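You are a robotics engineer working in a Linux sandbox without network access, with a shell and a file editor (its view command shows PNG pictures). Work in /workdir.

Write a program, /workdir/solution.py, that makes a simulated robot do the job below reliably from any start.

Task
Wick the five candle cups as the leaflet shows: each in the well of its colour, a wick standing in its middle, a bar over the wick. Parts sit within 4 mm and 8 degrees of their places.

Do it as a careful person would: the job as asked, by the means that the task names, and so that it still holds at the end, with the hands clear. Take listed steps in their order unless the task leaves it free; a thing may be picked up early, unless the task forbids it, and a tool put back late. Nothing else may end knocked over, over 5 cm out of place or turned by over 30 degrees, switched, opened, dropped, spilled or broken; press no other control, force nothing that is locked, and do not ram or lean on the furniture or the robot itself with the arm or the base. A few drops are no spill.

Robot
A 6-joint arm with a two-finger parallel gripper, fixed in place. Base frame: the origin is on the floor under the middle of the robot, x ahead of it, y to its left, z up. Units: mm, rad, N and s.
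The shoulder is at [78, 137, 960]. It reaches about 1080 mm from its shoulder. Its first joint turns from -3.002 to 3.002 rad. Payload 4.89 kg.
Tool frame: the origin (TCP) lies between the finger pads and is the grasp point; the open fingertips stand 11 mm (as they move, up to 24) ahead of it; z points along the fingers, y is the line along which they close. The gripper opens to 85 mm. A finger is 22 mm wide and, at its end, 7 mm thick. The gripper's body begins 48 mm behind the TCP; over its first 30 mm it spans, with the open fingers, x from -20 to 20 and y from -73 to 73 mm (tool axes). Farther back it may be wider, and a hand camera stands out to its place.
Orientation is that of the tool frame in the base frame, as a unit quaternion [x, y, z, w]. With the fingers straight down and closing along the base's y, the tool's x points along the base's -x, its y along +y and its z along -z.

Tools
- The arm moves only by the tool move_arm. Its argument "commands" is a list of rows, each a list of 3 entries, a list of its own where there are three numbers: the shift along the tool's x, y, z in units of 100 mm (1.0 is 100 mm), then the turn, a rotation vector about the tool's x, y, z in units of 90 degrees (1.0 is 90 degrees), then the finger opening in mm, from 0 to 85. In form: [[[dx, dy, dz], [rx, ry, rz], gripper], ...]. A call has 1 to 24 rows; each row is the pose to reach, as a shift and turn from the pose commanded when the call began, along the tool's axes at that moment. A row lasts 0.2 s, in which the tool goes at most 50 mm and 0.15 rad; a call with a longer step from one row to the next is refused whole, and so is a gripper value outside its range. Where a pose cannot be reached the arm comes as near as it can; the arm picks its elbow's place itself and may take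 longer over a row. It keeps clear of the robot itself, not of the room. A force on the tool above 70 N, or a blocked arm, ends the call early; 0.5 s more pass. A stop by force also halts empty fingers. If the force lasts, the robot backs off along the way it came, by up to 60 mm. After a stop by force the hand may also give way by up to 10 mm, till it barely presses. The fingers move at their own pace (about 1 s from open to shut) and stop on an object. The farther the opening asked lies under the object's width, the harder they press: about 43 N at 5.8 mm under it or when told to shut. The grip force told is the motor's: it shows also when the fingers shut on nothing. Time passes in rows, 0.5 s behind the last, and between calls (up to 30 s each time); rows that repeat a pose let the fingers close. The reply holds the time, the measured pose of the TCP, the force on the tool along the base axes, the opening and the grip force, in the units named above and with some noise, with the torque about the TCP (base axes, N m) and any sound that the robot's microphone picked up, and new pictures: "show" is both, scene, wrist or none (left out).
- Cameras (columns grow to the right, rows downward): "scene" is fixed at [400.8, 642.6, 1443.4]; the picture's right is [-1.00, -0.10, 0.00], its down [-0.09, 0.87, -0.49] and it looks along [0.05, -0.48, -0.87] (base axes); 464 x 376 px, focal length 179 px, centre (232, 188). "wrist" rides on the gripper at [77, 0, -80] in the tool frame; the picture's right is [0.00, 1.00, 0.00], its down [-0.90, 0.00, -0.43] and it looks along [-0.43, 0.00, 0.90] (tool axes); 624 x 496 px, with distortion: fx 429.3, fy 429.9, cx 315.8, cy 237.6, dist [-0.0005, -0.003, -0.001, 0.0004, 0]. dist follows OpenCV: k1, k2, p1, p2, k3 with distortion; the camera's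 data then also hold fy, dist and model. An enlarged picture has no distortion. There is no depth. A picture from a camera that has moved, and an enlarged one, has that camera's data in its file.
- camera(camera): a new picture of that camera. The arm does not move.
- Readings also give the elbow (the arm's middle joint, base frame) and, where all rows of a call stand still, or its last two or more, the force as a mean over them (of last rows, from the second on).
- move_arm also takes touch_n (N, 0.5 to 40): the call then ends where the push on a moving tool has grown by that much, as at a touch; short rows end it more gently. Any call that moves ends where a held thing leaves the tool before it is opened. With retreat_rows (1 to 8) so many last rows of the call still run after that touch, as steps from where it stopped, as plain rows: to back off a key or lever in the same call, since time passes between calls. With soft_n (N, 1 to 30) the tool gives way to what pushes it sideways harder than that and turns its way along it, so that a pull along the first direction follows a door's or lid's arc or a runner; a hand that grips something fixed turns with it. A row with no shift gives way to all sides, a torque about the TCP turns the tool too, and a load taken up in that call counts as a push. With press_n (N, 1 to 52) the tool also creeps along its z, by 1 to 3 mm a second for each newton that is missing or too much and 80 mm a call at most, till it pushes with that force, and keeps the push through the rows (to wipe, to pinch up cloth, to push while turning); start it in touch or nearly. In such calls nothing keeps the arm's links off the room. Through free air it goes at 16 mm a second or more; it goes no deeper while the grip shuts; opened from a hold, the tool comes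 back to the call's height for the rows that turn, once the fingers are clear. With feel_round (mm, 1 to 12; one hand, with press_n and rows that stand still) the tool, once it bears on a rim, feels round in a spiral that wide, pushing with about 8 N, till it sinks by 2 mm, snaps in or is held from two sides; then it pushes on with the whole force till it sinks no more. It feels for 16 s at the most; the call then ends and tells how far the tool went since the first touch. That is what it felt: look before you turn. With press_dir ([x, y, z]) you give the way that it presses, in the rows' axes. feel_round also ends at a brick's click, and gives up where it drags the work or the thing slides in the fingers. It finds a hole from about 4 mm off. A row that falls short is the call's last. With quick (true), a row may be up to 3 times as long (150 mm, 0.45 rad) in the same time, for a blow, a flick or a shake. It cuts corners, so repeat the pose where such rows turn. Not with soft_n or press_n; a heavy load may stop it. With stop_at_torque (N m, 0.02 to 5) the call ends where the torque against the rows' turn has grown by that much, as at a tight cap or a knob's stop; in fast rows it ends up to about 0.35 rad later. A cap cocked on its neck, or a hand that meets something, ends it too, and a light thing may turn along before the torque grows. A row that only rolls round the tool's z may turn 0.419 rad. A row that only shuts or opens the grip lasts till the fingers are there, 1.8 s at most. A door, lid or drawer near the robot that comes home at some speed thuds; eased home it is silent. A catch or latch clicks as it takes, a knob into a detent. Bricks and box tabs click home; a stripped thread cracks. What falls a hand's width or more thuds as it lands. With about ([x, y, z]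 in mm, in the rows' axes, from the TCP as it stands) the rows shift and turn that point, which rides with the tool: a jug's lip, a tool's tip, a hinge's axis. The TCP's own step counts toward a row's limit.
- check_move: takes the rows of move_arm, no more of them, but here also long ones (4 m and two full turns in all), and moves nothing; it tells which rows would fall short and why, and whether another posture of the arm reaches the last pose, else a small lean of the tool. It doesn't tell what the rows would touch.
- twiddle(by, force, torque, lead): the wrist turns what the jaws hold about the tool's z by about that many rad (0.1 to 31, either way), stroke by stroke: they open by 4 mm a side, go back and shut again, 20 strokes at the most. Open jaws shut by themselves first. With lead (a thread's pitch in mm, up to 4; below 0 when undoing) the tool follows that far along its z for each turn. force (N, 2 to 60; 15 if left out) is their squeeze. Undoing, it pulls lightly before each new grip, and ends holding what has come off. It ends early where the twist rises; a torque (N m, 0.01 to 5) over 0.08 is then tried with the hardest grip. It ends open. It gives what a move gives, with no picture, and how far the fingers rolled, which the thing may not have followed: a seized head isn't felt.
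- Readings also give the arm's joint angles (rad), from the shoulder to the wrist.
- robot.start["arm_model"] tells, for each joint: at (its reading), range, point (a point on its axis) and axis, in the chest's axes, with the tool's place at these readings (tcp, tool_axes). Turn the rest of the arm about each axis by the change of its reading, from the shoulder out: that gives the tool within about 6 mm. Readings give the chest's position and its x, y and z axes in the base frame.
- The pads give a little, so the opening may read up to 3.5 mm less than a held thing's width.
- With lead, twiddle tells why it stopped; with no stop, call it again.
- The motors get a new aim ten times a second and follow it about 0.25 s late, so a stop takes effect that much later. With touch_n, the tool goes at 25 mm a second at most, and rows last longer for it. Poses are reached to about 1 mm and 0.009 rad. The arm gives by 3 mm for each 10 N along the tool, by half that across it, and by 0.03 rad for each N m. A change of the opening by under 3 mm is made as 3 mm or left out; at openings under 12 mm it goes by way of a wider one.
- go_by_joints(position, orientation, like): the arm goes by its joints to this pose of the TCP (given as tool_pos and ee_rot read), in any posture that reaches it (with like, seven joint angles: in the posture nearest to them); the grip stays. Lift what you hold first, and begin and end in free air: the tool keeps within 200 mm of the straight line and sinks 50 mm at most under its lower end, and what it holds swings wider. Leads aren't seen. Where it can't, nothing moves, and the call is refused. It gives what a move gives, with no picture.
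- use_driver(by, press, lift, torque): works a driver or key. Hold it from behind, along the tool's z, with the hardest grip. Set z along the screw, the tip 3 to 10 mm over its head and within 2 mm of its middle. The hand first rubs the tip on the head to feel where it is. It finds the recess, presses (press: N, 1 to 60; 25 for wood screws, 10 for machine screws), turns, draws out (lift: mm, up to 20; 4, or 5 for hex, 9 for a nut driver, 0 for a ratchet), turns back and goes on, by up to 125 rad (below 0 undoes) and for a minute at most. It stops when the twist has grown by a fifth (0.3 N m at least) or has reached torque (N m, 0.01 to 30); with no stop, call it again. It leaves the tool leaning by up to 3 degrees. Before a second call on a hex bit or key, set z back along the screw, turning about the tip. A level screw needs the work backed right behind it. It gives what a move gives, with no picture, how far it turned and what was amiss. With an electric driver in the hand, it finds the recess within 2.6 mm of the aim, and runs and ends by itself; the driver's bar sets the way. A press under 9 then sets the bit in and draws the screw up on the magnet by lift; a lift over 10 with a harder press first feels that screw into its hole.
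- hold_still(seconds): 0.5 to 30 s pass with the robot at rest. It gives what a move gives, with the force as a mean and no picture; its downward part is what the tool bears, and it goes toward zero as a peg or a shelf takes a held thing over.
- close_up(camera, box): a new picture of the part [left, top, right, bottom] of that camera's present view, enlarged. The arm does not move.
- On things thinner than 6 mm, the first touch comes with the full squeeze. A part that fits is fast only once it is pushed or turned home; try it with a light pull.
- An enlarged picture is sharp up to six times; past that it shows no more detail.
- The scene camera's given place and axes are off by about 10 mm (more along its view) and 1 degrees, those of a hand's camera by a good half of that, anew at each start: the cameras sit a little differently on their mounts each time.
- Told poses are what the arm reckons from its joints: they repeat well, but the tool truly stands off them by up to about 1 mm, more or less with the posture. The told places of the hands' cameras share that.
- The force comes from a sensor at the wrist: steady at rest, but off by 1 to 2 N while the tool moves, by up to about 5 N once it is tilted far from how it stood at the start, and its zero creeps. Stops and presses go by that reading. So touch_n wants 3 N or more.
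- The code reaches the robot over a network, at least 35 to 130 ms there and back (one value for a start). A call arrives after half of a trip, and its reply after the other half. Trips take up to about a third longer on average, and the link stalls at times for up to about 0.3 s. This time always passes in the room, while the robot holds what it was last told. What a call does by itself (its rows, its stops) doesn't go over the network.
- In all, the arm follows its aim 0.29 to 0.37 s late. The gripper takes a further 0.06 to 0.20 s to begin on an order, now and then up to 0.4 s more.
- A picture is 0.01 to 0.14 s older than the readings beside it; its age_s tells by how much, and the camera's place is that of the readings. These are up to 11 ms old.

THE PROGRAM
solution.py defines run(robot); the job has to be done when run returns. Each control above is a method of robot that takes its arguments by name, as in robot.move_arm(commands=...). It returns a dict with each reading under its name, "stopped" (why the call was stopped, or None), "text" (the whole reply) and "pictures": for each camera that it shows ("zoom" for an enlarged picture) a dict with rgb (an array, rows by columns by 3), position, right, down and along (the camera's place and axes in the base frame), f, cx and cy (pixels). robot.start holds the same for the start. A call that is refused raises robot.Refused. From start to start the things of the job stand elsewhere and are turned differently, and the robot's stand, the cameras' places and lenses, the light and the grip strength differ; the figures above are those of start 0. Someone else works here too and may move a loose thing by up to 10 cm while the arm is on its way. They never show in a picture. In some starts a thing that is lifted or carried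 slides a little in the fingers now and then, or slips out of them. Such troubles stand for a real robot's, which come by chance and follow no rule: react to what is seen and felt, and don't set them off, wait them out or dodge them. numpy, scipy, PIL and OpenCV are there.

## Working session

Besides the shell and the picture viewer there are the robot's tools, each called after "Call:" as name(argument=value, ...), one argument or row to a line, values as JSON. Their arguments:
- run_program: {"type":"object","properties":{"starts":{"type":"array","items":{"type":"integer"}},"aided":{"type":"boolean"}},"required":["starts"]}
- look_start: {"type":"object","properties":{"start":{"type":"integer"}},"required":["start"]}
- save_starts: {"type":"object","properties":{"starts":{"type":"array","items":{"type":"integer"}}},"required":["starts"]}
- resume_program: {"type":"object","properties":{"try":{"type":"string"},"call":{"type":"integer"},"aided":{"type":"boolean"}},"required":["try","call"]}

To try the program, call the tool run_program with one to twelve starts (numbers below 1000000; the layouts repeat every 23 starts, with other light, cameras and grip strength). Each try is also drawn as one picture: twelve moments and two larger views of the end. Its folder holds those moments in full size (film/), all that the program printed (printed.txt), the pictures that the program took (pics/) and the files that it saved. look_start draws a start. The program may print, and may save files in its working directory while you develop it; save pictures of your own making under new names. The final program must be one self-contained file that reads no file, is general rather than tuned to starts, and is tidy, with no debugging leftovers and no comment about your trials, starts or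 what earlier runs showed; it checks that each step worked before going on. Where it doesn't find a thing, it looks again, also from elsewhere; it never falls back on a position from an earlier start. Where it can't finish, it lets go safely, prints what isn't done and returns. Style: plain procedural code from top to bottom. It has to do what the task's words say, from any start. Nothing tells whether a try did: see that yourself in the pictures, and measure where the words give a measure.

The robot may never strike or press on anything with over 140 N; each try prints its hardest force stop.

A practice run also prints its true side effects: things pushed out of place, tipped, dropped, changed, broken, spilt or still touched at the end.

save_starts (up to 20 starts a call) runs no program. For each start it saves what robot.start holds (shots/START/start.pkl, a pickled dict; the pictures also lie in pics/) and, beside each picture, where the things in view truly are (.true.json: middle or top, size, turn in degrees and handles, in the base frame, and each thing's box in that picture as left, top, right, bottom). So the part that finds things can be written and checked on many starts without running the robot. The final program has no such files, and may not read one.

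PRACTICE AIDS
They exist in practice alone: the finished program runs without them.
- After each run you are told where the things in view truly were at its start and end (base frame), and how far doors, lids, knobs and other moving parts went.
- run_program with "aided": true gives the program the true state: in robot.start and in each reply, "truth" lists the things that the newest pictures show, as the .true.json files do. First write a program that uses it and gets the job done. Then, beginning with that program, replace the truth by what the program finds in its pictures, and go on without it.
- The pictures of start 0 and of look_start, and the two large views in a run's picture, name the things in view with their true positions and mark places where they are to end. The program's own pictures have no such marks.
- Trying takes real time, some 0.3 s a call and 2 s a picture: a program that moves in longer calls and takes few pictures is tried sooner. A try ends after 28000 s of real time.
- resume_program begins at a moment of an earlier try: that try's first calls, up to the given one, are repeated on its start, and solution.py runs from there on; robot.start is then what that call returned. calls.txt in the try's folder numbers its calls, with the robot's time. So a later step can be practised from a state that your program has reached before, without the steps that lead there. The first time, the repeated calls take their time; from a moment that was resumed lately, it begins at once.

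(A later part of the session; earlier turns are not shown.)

```bash
cd /workdir; cat src/g_job.py
```

```text
# ---------------------------------------------------------------- taking and setting down

# How far over its seat a part is held for the look before it goes in, and how far over it begins to go in.
LOOK_HEIGHT = {"cup": 58, "wick": 66, "bar": 52}
ENTRY_HEIGHT = {"cup": WELL_DEPTH, "wick": 48, "bar": CUP_FLOOR + 25}
MOST_FAILURES = 7


def aside(world, tool, way):
    """The pose, shifted level along the fingers' closing line: toward the robot, or below 0 away from it."""
    side = unit(tool[:3, 1] * (1, 1, 0))
    return shift(*side * way * np.copysign(1, side @ (world.shoulder - tool[:3, 3]))) @ tool


def past_bar(world, tool):
    """The pose, shifted across the held bar, so that the camera sees what lies under it."""
    if abs(world.in_hand[1, 0]) < 0.7:
        return aside(world, tool, 32)
    return shift(*-30 * unit(tool[:3, 0] * (1, 1, 0))) @ tool


def approach(world, part, plan):
    """Go over a part, see it from there and correct the plan; tells whether the part lay as was thought."""
    world.opening = plan.hold.opening
    rise = extent(part.kind, part.pose)[1] + 16 - underside(world, plan.tool)
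    if part.kind == "bar" and part.pose[2, 3] > world.jig[2, 3] + 30:
        rise += 25
    view = arrive(world, backed_off(plan.tool, rise))
    pose, mark = refit(world, [view], part.kind, part.pose, part)
    dbg(world, 'pick', view, part.kind, pose, mark, part.pose) #D
    if mark < ACCEPT[part.kind]:
        raise Trouble(f"a {part.kind} isn't where it was")
    change = twist_of(inv(part.pose) @ pose)
    plan.tool, part.pose = pose @ inv(part.pose) @ plan.tool, pose
    return norm(change[:3]) < 2.5 and norm(change[3:]) < 0.1


def close_on(world, part, plan):
    """Go down to a part and shut the fingers on it."""
    over = backed_off(plan.tool, world.tool[2, 3] - plan.tool[2, 3] - 6)
    missed = feel_down(world, [over, plan.tool], 4)
    if missed > 2.5:
        raise Trouble(f"the fingers met something on their way to a {part.kind}")
    if world.reply["stopped"]:
        move(world, [shift(0, 0, 1) @ world.tool])
    set_opening(world, plan.hold.width - 7)
    log('  grip missed %.1f gap %.1f force %.0f' % (missed, world.gap, world.reply["grasp_force"]), world.reply["stopped"]) #D
    if not holds(world, plan.hold.width):
        set_opening(world, plan.hold.opening)
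        raise Trouble(f"the fingers didn't close on a {part.kind}")


def pick(world, part, well):
    """Take a part, with a hold that suits its way to the well; gives the well, or None if none does."""
    for attempt in range(3):
        plan = plan_pick(world, part, well) or plan_pick(world, part, well, leeway=2)
        if plan is None:
            raise Trouble(f"no way to hold a {part.kind}")
        log('pick', part.kind, part.pose[:3, 3], 'tilt %d -> well' % angle(part.pose[:3, 2], Z), well, plan.well, 'cost %d grip %d/%d lean %d' % (plan.cost, plan.hold.width, plan.hold.opening, lean(plan.tool))) #D
        try:
            if approach(world, part, plan) or attempt == 2:
                close_on(world, part, plan)
                break
        except Trouble:
            part.failed_tools.append(plan.tool)
            raise
    forget(world, part)
    part.failed_tools, error = [], (inv(world.tool) @ plan.tool)[:3, 3]
    world.held, world.hold, world.in_hand = part, plan.hold, shift(error[0], 0, error[2]) @ inv(plan.hold.pose)
    return plan.well


def find_held(world, view):
    """The held part's pose in the tool's frame, or None; it may have slid or swung between the pads."""
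    kind, expected = world.held.kind, view.tool @ world.in_hand
    pivot, axes = view.tool @ shift(0, 0, fingertip(world.gap) - 7), view.tool[:3, :3].T
    pose = fit([view], kind, expected, slack=(1, 1, 0.3, 0.02, 0.02, 0.02) if kind == "wick" else LOOSE)
    mark = score([view], kind, pose) if kind == "wick" and distance(pose, expected) < 1.5 else 0
    for pitches, reach, enough, lead in (((0,), 4, 1, 0.04), (span(48, 6), 14, 0.6, 0.12)):
        if mark < enough:
            guesses = [pivot @ turn(Y, pitch) @ inv(pivot) @ expected for pitch in pitches]
            found = best_fit([view], kind, guesses, grid(span(reach, 1), [0], span(reach, 1)) @ axes, 2,
                             slack=(2, 2, 2, 0.05, 0.05, 0.05))
            if found[1] > mark + lead:
                pose, mark = found
    dbg(world, 'hold', view, kind, pose, mark, expected) #D
    return inv(view.tool) @ pose if mark > 0.42 else None


def measure_entry(world, view, well):
    """Where the held part has to go in at a well, and where it has to end: two level shifts from its seat."""
    kind = world.held.kind
    hide_held(world, view)
    place = seat(world, kind, well)
    if kind == "cup":
        views = screened([view], obstacles(world)[1:], place[:3, 3], 200)
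        jig, mark = best_fit(views, "jig", [world.jig], grid(span(4, 1), span(4, 1), [0]), 1.5, slack=FLAT)
        entry = end = carry(jig, WELLS[well])
        dbg(world, 'jig', views[0], 'jig', jig, mark, world.jig) #D
    else:
        views = screened([view], obstacles(world, seated(world, "cup", well)), place[:3, 3])
        cup, mark = best_fit(views, "cup", [seat(world, "cup", well)], grid(span(4, 1), span(4, 1), [0]), 1.5,
                             slack=FLAT)
        dbg(world, 'target', views[0], 'cup', cup, mark, seat(world, "cup", well)) #D
        entry = end = cup[:3, 3]
    if kind == "bar":
        wick, wick_mark = refit_in_cup(world, [view], cup, seated(world, "wick", well))
        dbg(world, 'target', view, 'wick', wick, wick_mark, seated(world, "wick", well).pose) #D
        entry, mark = carry(wick, 40 * Z), min(mark, wick_mark)
    if mark < 0.35:
        raise Trouble(f"the place for the {kind} isn't as it was")
    return [shift(*(point - place[:3, 3])[:2], 0) for point in (entry, end)]


def insert(world, view, well, goal):
    """Lower the held part into its seat, and tell whether it got there.

    A wick comes down tipped and a little short, and then slides until the tab's low edge meets the wall
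    of the recess in the cup's floor.
    """
    kind, hand = world.held.kind, inv(world.in_hand)
    entry, end = [offset @ goal @ shift(-1.7 if kind == "wick" else 0, 0, 0) @ hand
                  for offset in measure_entry(world, view, well)]
    above, near = [shift(0, 0, height) @ entry for height in (LOOK_HEIGHT[kind] - 4, ENTRY_HEIGHT[kind] + 10)]
    move_freely(world, [above, above, near], step=25)
    path = [shift(0, 0, ENTRY_HEIGHT[kind] - 8) @ entry, shift(0, 0, -3) @ end]
    missed = feel_down(world, path, 8 if kind == "cup" else 3) - 3
    log('  put missed %.1f' % missed, 'off', (world.tool[:3, 3] - path[-1][:3, 3])[:2], 'force', world.reply['force'], short(world.reply["stopped"])) #D
    if missed > (5 if kind == "wick" else 2.5):
        move_freely(world, [shift(0, 0, LOOK_HEIGHT[kind] - missed) @ world.tool], step=20)
        return False
    if kind == "wick":
        home = shift(*3.7 * goal[:2, 0], missed) @ end
        move(world, [home, home], step=1.5, touch_n=4)
        log('  slid off', (world.tool[:3, 3] - home[:3, 3]), 'force', world.reply['force'], short(world.reply["stopped"])) #D
    return True


def shows_wick(world, views, well):
    """Whether one of the views shows the wick of a well standing in its place."""
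    wick = seated(world, "wick", well)
    return any(refit_in_cup(world, [view], seat(world, "cup", well), wick)[1] > 0.5 for view in views)


def check_seat(world, part, well):
    """Tell from above whether the part sits rightly, from one side and if in doubt from the other too.

    A bar has to have its wick through it; a wick that doesn't show there is no longer counted on.
    """
    above, place, views = world.tool, seat(world, part.kind, well), []
    world.opening = 85
    for way in (32, -32):
        views.append(move_freely(world, [aside(world, above, way)], step=12, picture=True))
        if part.kind == "wick":
            part.pose, mark = refit_in_cup(world, views, seat(world, "cup", well), part)
        else:
            part.pose, mark = refit(world, views, part.kind, place, part)
        dbg(world, 'left', views[-1], part.kind, part.pose, mark, place) #D
        threaded = part.kind != "bar" or shows_wick(world, views[-1:], well)
        if threaded and mark > ACCEPT[part.kind] and seated(world, part.kind, well):
            return True
    if part.kind == "bar" and not shows_wick(world, views + close_views(world, well), well):
        forget(world, seated(world, "wick", well))
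    return False


def put(world, well):
    """Set the held part into its seat at a well, or else onto the board, and see how it came to rest."""
    part, kind = world.held, world.held.kind
    for attempt in range(8):
        target, goal = plan_put(world, well if attempt < 5 else None)
        hover = shift(0, 0, 40 if target is None else LOOK_HEIGHT[kind]) @ goal @ inv(world.in_hand)
        view = arrive(world, past_bar(world, hover) if kind == "bar" and target is not None else hover)
        if not holds(world, world.hold.width):
            raise Trouble(f"the {kind} has slipped out")
        thought, seen = world.in_hand, find_held(world, view)
        if seen is not None:
            world.in_hand, change = seen, twist_of(inv(thought) @ seen)
            if (norm(change[:3]) > 3.5 or norm(change[3:]) > 0.09) and attempt < 7:
                continue
        if target is None:
            feel_down(world, [shift(0, 0, -12) @ goal @ inv(world.in_hand)], 3)
            break
        if seen is None:
            well = None
        elif insert(world, view, target, goal):
            break
        elif attempt >= 2:
            raise Trouble(f"the {kind} doesn't go in")
    part.pose = world.tool @ world.in_hand
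    let_go(world)
    world.parts.append(part)
    move_freely(world, [backed_off(world.tool, 8), backed_off(aloft(world, world.tool), 12)], step=30)
    if target is None or not check_seat(world, part, target):
        part.failures += 1
        look_around(world, part.pose[:3, 3])


# ---------------------------------------------------------------- the job

def open_wells(world, kind):
    """The wells that are ready for a part of this kind and don't have it yet, the farthest first."""
    before = KINDS[:KINDS.index(kind)]
    wells = [well for well in ALL_WELLS
             if not seated(world, kind, well) and all(seated(world, other, well) for other in before)]
    return sorted(wells, key=lambda well: carry(inv(world.board) @ world.jig, WELLS[well])[0])


def strays(world, kind, well):
    """The parts at a well that are in the way of one of this kind, the uppermost kind first."""
    return [part for other in KINDS[KINDS.index(kind):][::-1] for part in world.parts
            if part.kind == other and level_distance(part.pose, seat(world, "cup", well)) < 34]


def next_move(world, kind):
    """The part to take next and its well (None: out of the way), or None if there is nothing to be done.

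    Parts that gave no trouble go first; among them the high-lying ones, which may rest on others.
    """
    done, choices = [seated(world, kind, well) for well in ALL_WELLS], []
    loose = [part for part in world.parts if part.kind == kind and not among(part, done)]
    for rank, well in enumerate(open_wells(world, kind)):
        suited = [part for part in loose if part.colour in (None, well)]
        for part in strays(world, kind, well)[:1] or suited:
            cost = part.failures + is_covered(world, part), rank, distance(part.pose, world.jig) - 10 * part.pose[2, 3]
            if part.failures < MOST_FAILURES:
                choices.append((cost, part, well if among(part, suited) else None))
    return min(choices, key=lambda choice: choice[0])[1:] if choices else None


def carry_out(world, part, well):
    """Take a part and bring it to a well or out of the way; after a trouble, look and go on."""
    for attempt in range(5):
        try:
            if not world.held:
                well = pick(world, part, well)
            ready = attempt < 2 and well in open_wells(world, part.kind) and not strays(world, part.kind, well)
            put(world, well if ready else None)
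        except Trouble as trouble:
            print(f"Looking again: {trouble}")
            log('TROUBLE', world.tool[:3, 3], trouble) #D
            part.failures += 1
            place = world.tool if world.held or world.reply["stopped"] else part.pose
            back_off(world)
            look_around(world, place[:3, 3])
        if not world.held:
            return
    raise Trouble(f"the {part.kind} can't be set down")


def undone(world):
    return [(kind, well) for kind in KINDS for well in ALL_WELLS if not seated(world, kind, well)]


def do_step(world, kind):
    """Give every well that is ready for it a part of this kind, and check the result."""
    searches = iter((SURVEY + JIG_VIEWS, WIDER_SURVEY, SURVEY + JIG_VIEWS))
    for _ in range(25):
        if not open_wells(world, kind):
            break
        chosen = next_move(world, kind)
        if chosen:
            carry_out(world, *chosen)
            continue
        places = next(searches, None)
        if places is None:
            break
        take_stock(world, look(world, places))
        for well in ALL_WELLS:
            if open_wells(world, kind) and not next_move(world, kind):
                inspect(world, well)
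    look_at_jig(world)


def do_job(world):
    """Do the steps in their order; go back to an earlier one if its result doesn't hold."""
    rounds = dict.fromkeys(KINDS, 0)
    while True:
        due = [kind for kind in KINDS if open_wells(world, kind) and rounds[kind] < 3]
        if not due:
            return
        rounds[due[0]] += 1
        do_step(world, due[0])


def withdraw(world):
    """Set down what is still held, and raise the open hand clear of everything."""
    if world.held:
        spot = carry(world.board, free_spot(world, world.held))
        over = aloft(world, shift(*(spot - (world.tool @ world.in_hand)[:3, 3])[:2], 0) @ world.tool)
        move(world, [aloft(world, world.tool), over])
        feel_down(world, [shift(0, 0, spot[2] - underside(world, world.tool)) @ world.tool], 3)
        let_go(world)
    move(world, [backed_off(aloft(world, world.tool), 40)], step=25)


def run(robot):
    start = robot.start
    world = Record(robot=robot, offset=np.zeros(3), mount=np.eye(4), opening=85, parts=[], held=None,
                   camera_place=told_place(start),
                   shoulder=np.add(start["chest position"], start["arm_model"]["point"][0]))
    take_reply(world, start)
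    dbg_begin(world) #D
    if not find_workplace(world):
        print("Not done: the jig wasn't found.")
        return
    try:
        do_job(world)
    except (Trouble, robot.Refused) as trouble:
        print(f"Stopped: {trouble}")
    withdraw(world)
    for kind, well in undone(world):
        print(f"Not done: the {kind} at well {well + 1}.")
    dbg_end(world) #D
```

```bash
cd /workdir; cat src/a_shapes.py src/b_vision.py
```

```text
"""Wick five candle cups: cups into the wells of their colours, then wicks, then bars.

Lengths are in mm. A pose is a 4 x 4 matrix in the base frame. A part's own frame lies at its
middle, with z pointing up when it stands as it should.
"""
import itertools
from functools import lru_cache
from types import SimpleNamespace as Record

import cv2
import numpy as np
from numpy.linalg import inv, norm
from scipy.spatial.transform import Rotation

X, Y, Z = np.eye(3)

CAMERA_PLACE = (77, 0, -80)
CAMERA_AXES = np.array([(0, 1, 0), (-0.9028, 0, -0.43), (-0.43, 0, 0.9028)]).T

# The jig's and the board's frames lie in their top faces, with x along their length.
JIG_SIZE = (370, 96, 25)
WELLS = np.array([(72.0 * k, 8, 0) for k in range(-2, 3)])
ALL_WELLS = range(len(WELLS))
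LABELS = np.array([(72.0 * k, -34, 0.5) for k in range(-2, 3)])
WELL_DEPTH = 12
CUP_FLOOR = 6.5
BOARD_SIZE = (860, 300, 9)
RAILS = [(x, 35, 6) for x in (233, 267, 333, 367)]
RAIL_SIZE = (6, 140, 12)
KINDS = ("cup", "wick", "bar")
HALF_HEIGHT = {"cup": 27.5, "wick": 40, "bar": 6}
ROD_RADIUS = 1.75
BAR_PROFILE = [(33, 6), (-33, 6), (-33, -6), (-28.7, -6), (-27, -2), (27, -2), (28.7, -6), (33, -6)]


# ---------------------------------------------------------------- poses

def frame(rotation=np.eye(3), position=(0, 0, 0)):
    pose = np.eye(4)
    pose[:3, :3], pose[:3, 3] = rotation, position
    return pose


def shift(*offset):
    return frame(position=offset)


def turn(axis, degrees):
    return frame(Rotation.from_rotvec(np.radians(degrees) * np.asarray(axis)).as_matrix())


def twist(vector):
    return frame(Rotation.from_rotvec(vector[3:]).as_matrix(), vector[:3])


def twist_of(pose):
    return np.r_[pose[:3, 3], Rotation.from_matrix(pose[:3, :3]).as_rotvec()]


def carry(pose, points):
    return np.asarray(points) @ pose[:3, :3].T + pose[:3, 3]


def unit(vector):
    return vector / (norm(vector, axis=-1, keepdims=True) + 1e-12)


def angle(a, b):
    return np.degrees(np.arccos(np.clip(unit(a) @ unit(b), -1, 1)))


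def heading(vector):
    return np.degrees(np.arctan2(vector[1], vector[0]))


def distance(a, b):
    return norm(a[:3, 3] - b[:3, 3])


def level_distance(a, b):
    return norm(a[:2, 3] - b[:2, 3])


def about_axis(position, axis):
    """Pose of a round part with this axis; its y is level."""
    return shift(*position) @ turn(Z, heading(axis)) @ turn(Y, angle(axis, Z))


def tipped(wick, degrees, yaw=0):
    """A wick's pose, tipped about its tab toward this heading in its own frame."""
    return wick @ shift(0, 0, -40) @ turn(Z, yaw) @ turn(Y, degrees) @ turn(Z, -yaw) @ shift(0, 0, 40)


def grid(*axes):
    return np.array(list(itertools.product(*axes)), float)


def span(half, step):
    return np.arange(-half, half + 0.01, step)


# ---------------------------------------------------------------- outlines
# An outline's row holds a point, the edge's direction and the normals of the two faces there.

def line(a, b, normal, other=None, step=4.0):
    a, b = np.array(a, float), np.array(b, float)
    count = max(2, int(norm(b - a) / step))
    along = (np.arange(count)[:, None] + 0.5) / count
    rest = np.r_[unit(b - a), normal, normal if other is None else other]
    return np.c_[a + along * (b - a), np.tile(rest, (count, 1))]


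def ring(centre, radius, count, up=0, out=0):
    """A circle between a face looking up (1) or down (-1) and one looking out (1) or in (-1)."""
    turns = 2 * np.pi * np.arange(count) / count
    spokes = np.c_[np.cos(turns), np.sin(turns), np.zeros(count)]
    return np.c_[centre + radius * spokes, np.cross(Z, spokes),
                 np.tile(up * Z, (count, 1)), out * spokes]


def rectangle(centre, length, width, step):
    corners = centre + np.array([(1, 1, 0), (-1, 1, 0), (-1, -1, 0), (1, -1, 0)]) * (length / 2, width / 2, 0)
    return np.vstack([line(corners[k - 1], corners[k], Z, step=step) for k in range(4)])


def bar_edges():
    corners = np.array([(x, 0, z) for x, z in BAR_PROFILE])
    normals = unit(np.cross(Y, np.roll(corners, 1, axis=0) - corners)) * -1
    edges = [ring(6 * Z, 2.75, 12, up=1), ring(-2 * Z, 5, 12, up=-1)]
    for k, corner in enumerate(corners):
        edges += [line(corners[k - 1] + side, corner + side, normals[k], side, step=6)
                  for side in (8 * Y, -8 * Y)]
        if corner[2] != -2:
            edges.append(line(corner - 8 * Y, corner + 8 * Y, normals[k], normals[(k + 1) % 8], step=2.5))
    return np.vstack(edges)


def finger_edges():
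    """The light strips and the pads' rims of the fully open fingers, in the tool's frame."""
    ends = [((11, 44.15, -24), (11, 44.15, 4)), ((11, 49.25, -24), (11, 49.25, 4)),
            ((11, 44.7, -26.2), (11, 48.6, -26.2)), ((9.7, 44.2, 9.7), (9.7, 48, 9.7)),
            ((-11, 42.6, -20), (-11, 42.6, 4)), ((-6, 42.6, 11), (6, 42.6, 11))]
    return np.vstack([line(a * side, b * side, X, step=norm(a - b) / 8)
                      for a, b in np.array(ends) for side in ((1, 1, 1), (1, -1, 1))])


EDGES = {
    "jig": np.vstack([rectangle(np.zeros(3), *JIG_SIZE[:2], 8)]
                     + [rectangle(label, 60, 20, 6) for label in LABELS]
                     + [ring(well, 26.65, 24, up=1) for well in WELLS]),
    "board": np.vstack([rectangle(np.zeros(3), *BOARD_SIZE[:2], 12)]
                       + [rectangle(rail + 6 * Z, *RAIL_SIZE[:2], 16) for rail in RAILS]),
    "fingers": finger_edges(),
    "cup": np.vstack([ring(26.9 * Z, 25.7, 36, up=1, out=1), ring(-26.9 * Z, 25.7, 36, up=-1, out=1)]),
    "wick": np.vstack([ring(-39.5 * Z, 9.9, 20, up=up) for up in (1, -1)]),
    "bar": bar_edges(),
}
CUP_LIP = ring(26.9 * Z, 22.5, 36, out=1)
CUP_LINING = ring(22.5 * Z, 22.4, 36, out=-1)


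def outline(kind, eye):
    """The edges that show from the point eye, in the thing's own frame."""
    edges = [EDGES[kind]]
    if kind in ("cup", "wick"):
        radius, low, high = (26, -25, 25) if kind == "cup" else (ROD_RADIUS, -33, 38)
        toward = unit(eye * (1, 1, 0))
        side = np.cross(Z, toward)
        sine = radius / max(norm(eye[:2]), radius)
        if sine < 0.9:
            for sign in (1, -1):
                foot = radius * (sine * toward + sign * np.sqrt(1 - sine ** 2) * side)
                edges.append(line(foot + low * Z, foot + high * Z, unit(eye)))
        if kind == "cup" and eye[2] > 40:
            edges += [CUP_LIP, CUP_LINING]
        if kind == "wick":
            end = 38.6 * Z + 1.4 * np.cross(unit(eye - 40 * Z), side)
            edges.append(line(end - 0.4 * side, end + 0.4 * side, unit(eye), step=0.2))
    edges = np.vstack(edges)
    sight = eye - edges[:, :3]
    return edges[((sight * edges[:, 6:9]).sum(1) > 0) | ((sight * edges[:, 9:]).sum(1) > 0)]


def fingertip(gap):
    """How far the fingertips stand ahead of the TCP at this opening."""
    return np.interp(gap, (0, 16, 35, 52, 66, 85), (23.8, 24.1, 22.9, 20.5, 17.2, 11))


def finger_boxes(gap):
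    """Lowest and highest corners of boxes around the finger on the tool's +y side."""
    half, tip = gap / 2, fingertip(gap)
    return [((-11, half, tip - 38), (11, half + 7, tip)),
            ((-7.5, half + 7, tip - 38), (7.5, half + 13, tip - 9)),
            ((-14, half + 1, tip - 62), (14, half + 19, tip - 36)),
            ((-20, half + 12, tip - 85), (20, half + 31 + 0.2 * (85 - gap), tip - 44))]


def extent(kind, pose):
    """The lowest and the highest level of a part."""
    heights = carry(pose, np.vstack([EDGES[kind][:, :3], HALF_HEIGHT[kind] * Z]))[:, 2]
    return heights.min(), heights.max()


# ---------------------------------------------------------------- solids

def solid(pose, half, radius=0.0, wall=0.0, margin=1.5, comfort=8.0):
    """A box, widened by a radius around its z; with a wall's thickness, only its sides.

    The hand has to stay `margin` away from it, and would rather stay `comfort` farther.
    """
    return Record(inverse=inv(pose), half=np.array(half, float), radius=radius, wall=wall,
                  margin=margin, comfort=comfort)


def gap_to(body, points):
    """How far these points lie outside a solid."""
    beyond = abs(carry(body.inverse, points)) - body.half
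    x, y, z = beyond[..., 0], beyond[..., 1], beyond[..., 2]
    side = np.hypot(np.maximum(x, 0), np.maximum(y, 0)) + np.minimum(np.maximum(x, y), 0) - body.radius
    if body.wall:
        side = abs(side + body.wall / 2) - body.wall / 2
    return np.hypot(np.maximum(side, 0), np.maximum(z, 0)) + np.minimum(np.maximum(side, z), 0)


def part_solids(kind, pose):
    if kind == "cup":
        return [solid(pose, (0, 0, 27.5), 26, wall=3.7), solid(pose @ shift(0, 0, -25), (0, 0, 2.5), 26)]
    if kind == "wick":
        return [solid(pose, (0, 0, 40), ROD_RADIUS, margin=6), solid(pose @ shift(0, 0, -39), (0, 0, 1), 10)]
    return [solid(pose @ shift(0, 0, 2), (33, 8, 4))]


def surroundings(world):
    """The leaflet behind the board, the wall with what hangs on it, and the tray beside the board."""
    leaflet = world.board @ shift(0, 164, -BOARD_SIZE[2]) @ turn(X, -36) @ shift(0, 30, 165)
    return [solid(leaflet, (215, 30, 165), margin=18),
            solid(world.board @ shift(0, 420, 0), (2000, 100, 2000), margin=20),
            solid(world.board @ shift(-620, -180, 0), (150, 260, 102), margin=12)]


def among(part, parts):
    return any(part is other for other in parts)


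def obstacles(world, *ignored):
    """The solids of everything that stands on the table, but for the ignored parts."""
    bodies = [solid(world.jig @ shift(0, 0, -JIG_SIZE[2] / 2), np.array(JIG_SIZE) / 2)]
    bodies += [solid(world.board @ shift(*rail), np.array(RAIL_SIZE) / 2, margin=1, comfort=4)
               for rail in RAILS]
    for part in world.parts:
        if not among(part, ignored):
            bodies += part_solids(part.kind, part.pose)
    return bodies + surroundings(world)


def close_to(bodies, point, radius):
    return [body for body in bodies if gap_to(body, point) < radius]


def ground(world, points):
    """The height of the table, the board or the jig under these points."""
    points = np.asarray(points, float)
    heights = np.full(points.shape[:-1], world.board[2, 3] - BOARD_SIZE[2])
    for pose, size in ((world.board, BOARD_SIZE), (world.jig, JIG_SIZE)):
        inside = (abs(carry(inv(pose), points)[..., :2]) < np.array(size[:2]) / 2).all(-1)
        heights = np.where(inside, pose[2, 3], heights)
    return heights

# ---------------------------------------------------------------- pictures

def told_place(reply):
    """The camera's told place in the tool's frame; differences within the readings' noise don't count."""
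    place = Rotation.from_quat(reply["ee_rot"]).inv().apply(
        np.subtract(reply["pictures"]["wrist"]["position"], reply["tool_pos"]))
    return np.where(abs(place - CAMERA_PLACE) < (1.3, 1.3, 0.6), CAMERA_PLACE, place)


def make_view(picture, gap, mount, place=CAMERA_PLACE):
    """An undistorted picture with its edge strengths and the camera's corrected pose."""
    lens = np.array([[picture["f"], 0, picture["cx"]],
                     [0, picture.get("fy", picture["f"]), picture["cy"]], [0, 0, 1]])
    rgb = cv2.undistort(picture["rgb"], lens, np.array(picture.get("dist", np.zeros(5))))
    smooth = cv2.GaussianBlur(rgb.astype(np.float32), (0, 0), 0.7)
    gx, gy = cv2.Sobel(smooth, -1, 1, 0) / 8, cv2.Sobel(smooth, -1, 0, 1) / 8
    axes = Rotation.from_matrix(np.c_[picture["right"], picture["down"], picture["along"]])
    told = frame(axes.as_matrix(), picture["position"])
    view = Record(lens=lens, rgb=np.uint8(smooth + 0.5), gap=gap, told=told, spread={}, screens=[],
                  tool=told @ inv(frame(CAMERA_AXES, place)),
                  tensor=np.dstack([(gx * gx).sum(2), (gx * gy).sum(2), (gy * gy).sum(2)]))
    set_mount(view, mount)
    return view


def set_mount(view, mount):
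    """Correct the camera's pose and mark the pixels that the fingers leave free."""
    view.camera = view.told @ mount
    view.free = np.zeros(view.rgb.shape[:2], np.uint8)
    view.free[4:-4, 4:-4] = 1
    for (low, high), side in itertools.product(finger_boxes(view.gap), (1, -1)):
        corners = project(view, carry(view.tool, grid(*zip(low, high)) * (1, side, 1)))
        cv2.fillConvexPoly(view.free, cv2.convexHull(corners.astype(np.int32)), 0)
    view.free = cv2.erode(view.free, np.ones((5, 5), np.uint8))


def project(view, points):
    rays = (points - view.camera[:3, 3]) @ (view.camera[:3, :3] @ view.lens.T)
    return rays[..., :2] / np.maximum(rays[..., 2:], 1)


def on_level(view, pixels, height):
    """Where the rays through these pixels meet the level plane at this height."""
    rays = np.c_[pixels, np.ones(len(pixels))] @ inv(view.lens).T @ view.camera[:3, :3].T
    return view.camera[:3, 3] + rays * (height - view.camera[2, 3]) / np.minimum(rays[:, 2:], -0.05)


def sample(image, pixels, mode=cv2.INTER_LINEAR):
    maps = np.atleast_2d(pixels[..., 0]), np.atleast_2d(pixels[..., 1])
    values = cv2.remap(image, maps[0].astype(np.float32), maps[1].astype(np.float32), mode)
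    return values.reshape(pixels.shape[:-1] + image.shape[2:])


def in_sight(view, points):
    return sample(view.free, project(view, points), cv2.INTER_NEAREST) > 0


def hue_and_saturation(rgb):
    hsv = cv2.cvtColor(np.float32(rgb).reshape(-1, 1, 3), cv2.COLOR_RGB2HSV).reshape(np.shape(rgb))
    return hsv[..., 0], hsv[..., 1]


def hue_gap(a, b):
    return abs((a - b + 180) % 360 - 180)


def colour_at(views, points):
    """The median colour of those of the points that the views show."""
    seen = np.vstack([sample(view.rgb, project(view, points))[in_sight(view, points) & unscreened(view, points)]
                      for view in views])
    return np.median(seen, axis=0) if len(seen) else np.zeros(3)


# ---------------------------------------------------------------- fitting outlines to pictures

LOOSE = (10, 10, 10, 0.5, 0.5, 0.5)
FLAT = (20, 20, 0.01, 1e-5, 1e-5, 0.5)
TIED = (1, 1, 0.05, 0.003, 0.003, 0.003)
SIGHT_STEPS = np.r_[3:110:3, 120:260:20]
LEAST_SHARE = {"cup": 0.25, "wick": 0.25, "bar": 0.42, "jig": 0.1, "board": 0.1}


def screened(views, bodies, point, radius=45):
    """The views, with those solids noted in them that may hide what lies around a point."""
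    copies = []
    for view in views:
        sight = point + SIGHT_STEPS[:, None] * unit(view.camera[:3, 3] - point)
        screens = [body for body in bodies if gap_to(body, sight).min() < radius]
        copies.append(Record(**{**vars(view), "screens": screens}))
    return copies


def unscreened(view, points):
    sights = points[:, None] + SIGHT_STEPS[:, None] * unit(view.camera[:3, 3] - points)[:, None]
    return np.all([np.ones(len(points))] + [gap_to(body, sights).min(1) > 0.3 for body in view.screens], axis=0)


def drawn(view, kind, pose):
    """The outline's points that no solid hides, their pixels and normals, and the count of all."""
    edges = outline(kind, carry(inv(pose), view.camera[:3, 3]))
    total = len(edges)
    if view.screens:
        edges = edges[unscreened(view, carry(pose, edges[:, :3]))]
    points = carry(pose, edges[:, :3])
    pixels = project(view, points)
    along = unit(project(view, points + 0.1 * edges[:, 3:6] @ pose[:3, :3].T) - pixels)
    return points, pixels, along[:, ::-1] * (-1, 1), total


def strength(tensor, normal):
    """How much steeper the picture is across a line with this normal than along it."""
    nx, ny = normal[..., 0], normal[..., 1]
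    across = tensor[..., 0] * nx * nx + 2 * tensor[..., 1] * nx * ny + tensor[..., 2] * ny * ny
    along = tensor[..., 0] + tensor[..., 2] - across
    return np.maximum(np.sqrt(np.maximum(across, 0)) - np.sqrt(np.maximum(along, 0)), 0)


def evidence(steepness):
    return steepness ** 2 / (steepness ** 2 + 16)


def match(view, kind, pose, reach):
    """For each outline point in sight: the picture's edge within reach (pixels) across it."""
    points, pixels, normals, total = drawn(view, kind, pose)
    if kind != "fingers" and len(points):
        keep = in_sight(view, points)
        points, pixels, normals = points[keep], pixels[keep], normals[keep]
    if len(points) < 6:
        return None
    steps = span(reach + 0.5, 0.5)
    tensor = sample(view.tensor, pixels[:, None] + steps[:, None] * normals[:, None], cv2.INTER_CUBIC)
    profile = strength(tensor, normals[:, None])
    before, here, after = profile[:, :-2], profile[:, 1:-1], profile[:, 2:]
    merit = (here >= before) * (here > after) * evidence(here) * here ** 0.25
    best = np.arange(len(points)), np.argmax(merit * np.exp(-(steps[1:-1] / reach) ** 2), axis=1)
    bend = np.minimum(before[best] - 2 * here[best] + after[best], -1e-6)
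    offset = steps[1:-1][best[1]] + np.clip(0.25 * (before[best] - after[best]) / bend, -0.25, 0.25)
    weight, leeway = evidence(here[best]) * (merit[best] > 0), max(0.9, 190 / distance(view.camera, pose))
    return Record(points=points, pixels=pixels, normals=normals, offset=offset, weight=weight,
                  support=weight * np.exp(-0.5 * (offset / leeway) ** 2), share=len(points) / total)


def equations(view, found, reach, about):
    """Weighted rows that tell how a twist in the frame `about` moves the outline onto the edges."""
    rays = (found.points - view.camera[:3, 3]) @ view.camera[:3, :3]
    slope = found.normals * np.diag(view.lens)[:2] / rays[:, 2:]
    pull = np.c_[slope, -(slope * rays[:, :2]).sum(1) / rays[:, 2]] @ view.camera[:3, :3].T @ about[:3, :3]
    weight = np.sqrt(found.weight / (1 + (3 * found.offset / reach) ** 2))
    rows = np.c_[pull, np.cross(carry(inv(about), found.points), pull)]
    return rows * weight[:, None], found.offset * weight


def fit(views, kind, pose, reaches=(5, 5, 4, 3, 2, 2), slack=LOOSE):
    """Draw a pose onto the pictures' edges; slack (mm and rad, base axes) ties it to where it began."""
    prior = pose
    stiffness = np.diag(1 / np.array(slack)) @ np.kron(np.eye(2), pose[:3, :3])
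    for reach in reaches:
        rows, sides = [stiffness], [stiffness @ twist_of(inv(pose) @ prior)]
        for view in views:
            found = match(view, kind, pose, reach)
            if found:
                row, side = equations(view, found, reach, pose)
                rows.append(row)
                sides.append(side)
        pose = pose @ twist(np.linalg.lstsq(np.vstack(rows), np.concatenate(sides), rcond=None)[0])
    return pose


def agreement(view, kind, pose):
    """The part of the outline that lies on edges of the picture; None if too little is in sight."""
    found = match(view, kind, pose, 3)
    return found.support.mean() if found and found.share >= LEAST_SHARE[kind] else None


def score(views, kind, pose, least=1):
    """The mean agreement of the views, without the worst third, in which the thing may be hidden."""
    marks = sorted((m for m in (agreement(view, kind, pose) for view in views) if m is not None),
                   reverse=True)
    return np.mean(marks[:len(marks) - len(marks) // 3]) if len(marks) >= least else 0.0


def coarse_tensor(view, blur):
    """Edge directions with evened-out strength, spread by so many pixels."""
    if blur not in view.spread:
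        view.spread.clear()
        power = view.tensor[..., :1] + view.tensor[..., 2:]
        even = view.tensor / (power + 30)
        ridge = np.dstack([even[..., 0] - even[..., 2], 2 * even[..., 1]])
        view.spread[blur] = cv2.GaussianBlur(ridge, (0, 0), blur) * (0.5 + 0.5 * blur)
    return view.spread[blur]


def sweep(views, kind, pose, offsets, blur):
    """The best of many shifts (base axes) of a pose, with a rough mark for it."""
    total, count = np.zeros(len(offsets)), np.full(len(offsets), 20.0)
    for view in views:
        points, _, normals, _ = drawn(view, kind, pose)
        if len(points) == 0:
            continue
        doubled = np.c_[normals[:, 0] ** 2 - normals[:, 1] ** 2, 2 * normals[:, 0] * normals[:, 1]]
        for batch in np.array_split(np.arange(len(offsets)), len(offsets) // 300 + 1):
            pixels = project(view, points + offsets[batch, None])
            marks = np.clip(np.einsum("ijk,jk->ij", sample(coarse_tensor(view, blur), pixels), doubled), 0, 1)
            free = np.ones_like(marks) if kind == "fingers" else sample(view.free, pixels, cv2.INTER_NEAREST)
            total[batch] += (marks * free).sum(1)
            count[batch] += free.sum(1)
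    best = np.argmax(total / count)
    return shift(*offsets[best]) @ pose, total[best] / count[best]


def best_fit(views, kind, guesses, offsets, blur, tries=3, least=1, slack=LOOSE):
    """Sweep every guess, fit the most promising ones, and give the best pose with its score."""
    swept = sorted((sweep(views, kind, guess, offsets, blur) for guess in guesses),
                   key=lambda pair: -pair[1])
    reaches = (2 * blur + 2, 2 * blur + 1, 4, 3, 3, 2, 2)
    poses = [fit(views, kind, pose, reaches, slack=slack) for pose, _ in swept[:tries]]
    return max(((pose, score(views, kind, pose, least)) for pose in poses), key=lambda pair: pair[1])


# ---------------------------------------------------------------- the jig, the camera's mount, the board

def spot_jig(view):
    """A rough pose of the jig from its row of coloured labels, or None."""
    hue, saturation = hue_and_saturation(view.rgb)
    blobs = []
    for low, high in ((44, 70), (80, 170), (190, 245), (250, 310), (315, 368)):
        mask = (hue_gap(hue, (low + high) / 2) < (high - low) / 2) & (saturation > 0.22) & (view.free > 0)
        mask = cv2.morphologyEx(np.uint8(mask), cv2.MORPH_OPEN, np.ones((7, 7), np.uint8))
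        _, _, stats, centres = cv2.connectedComponentsWithStats(mask)
        blobs += [(low, centre) for centre, area in zip(centres[1:], stats[1:, 4]) if 200 < area < 6000]
    eye, guesses = view.camera[:3, 3], []
    spots = [(colour, on_level(view, [centre], eye[2] - 1)[0] - eye) for colour, centre in blobs]
    for (colour, a), (other, b) in itertools.permutations(spots, 2):
        drop = 72 / norm(b - a)
        if colour == other or not 250 < drop < 650:
            continue
        for k in range(4):
            guess = shift(*(eye + drop * a)) @ turn(Z, heading(b - a)) @ shift(*-LABELS[k])
            near = {c for c, spot in spots
                    if norm(carry(guess, LABELS) - eye - drop * spot, axis=1).min() < 12}
            if len(near) >= 3:
                guesses.append(guess)
    if not guesses:
        return None
    offsets = grid(span(6, 3), span(6, 3), span(12, 6))
    pose, mark = best_fit([view], "jig", guesses, offsets, 3, tries=5, slack=(20, 20, 20, 0.02, 0.02, 0.5))
    return pose if mark > 0.4 else None


def centre_on_fingers(views):
    """A shift of the camera's mount that lets the open fingers' outline fall on them."""
    riding = [Record(**{**vars(view), "camera": inv(view.tool) @ view.told}) for view in views[:5]]
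    axes, pose = riding[0].camera[:3, :3], np.eye(4)
    for offsets, blur in ((grid(span(14, 1), span(14, 1), span(32, 2)), 2.5),
                          (grid(span(2, 0.4), span(2, 0.4), span(4, 0.8)), 1)):
        pose, _ = sweep(riding, "fingers", pose, offsets @ axes.T, blur)
    return shift(*(-pose[:3, 3] @ axes))


def calibrate(views, jig):
    """The camera's true pose relative to its told one, from the fingers and the jig, and the jig."""
    mount = centre_on_fingers(views)
    for view in views:
        set_mount(view, mount)
    jig, _ = sweep(views, "jig", jig, grid(span(12, 3), span(12, 3), span(24, 3)), 4)
    for reach in (10, 10, 8, 6, 4, 3, 3, 2, 2, 2):
        rows, sides = [np.diag([0.01] * 3 + [1] * 3 + [0.05] * 3 + [20] * 3)], [np.zeros(12)]
        for view in views:
            found = match(view, "jig", jig, reach)
            if found:
                row, side = equations(view, found, reach, jig)
                rows.append(np.c_[row, -equations(view, found, reach, view.camera)[0]])
                sides.append(side)
            row, side = equations(view, match(view, "fingers", view.tool, 3), 3, view.camera)
            rows.append(np.c_[0 * row, -row])
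            sides.append(side)
        step = np.linalg.lstsq(np.vstack(rows), np.concatenate(sides), rcond=None)[0]
        jig, mount = jig @ twist(step[:6]), mount @ twist(step[6:])
        for view in views:
            set_mount(view, mount)
    return mount, shift(*jig[:3, 3]) @ turn(Z, heading(jig[:3, 0]))


def facing_robot(jig):
    """The jig's frame, turned so that its y points away from the robot."""
    return jig if jig[:2, 1] @ jig[:2, 3] > 0 else jig @ turn(Z, 180)


def find_board(views, jig):
    guesses = [facing_robot(jig) @ shift(0, -100, -JIG_SIZE[2]) @ turn(Z, yaw) for yaw in span(8, 2)]
    pose, _ = best_fit(views, "board", guesses, grid(span(120, 8), span(120, 8), [0]), 4, slack=FLAT)
    return shift(*pose[:3, 3]) @ turn(Z, heading(pose[:3, 0]))


def label_colours(views, jig):
    patch = grid(span(20, 10), span(5, 5), [0])
    return np.array([colour_at(views, carry(jig, label + patch)) for label in LABELS])
```

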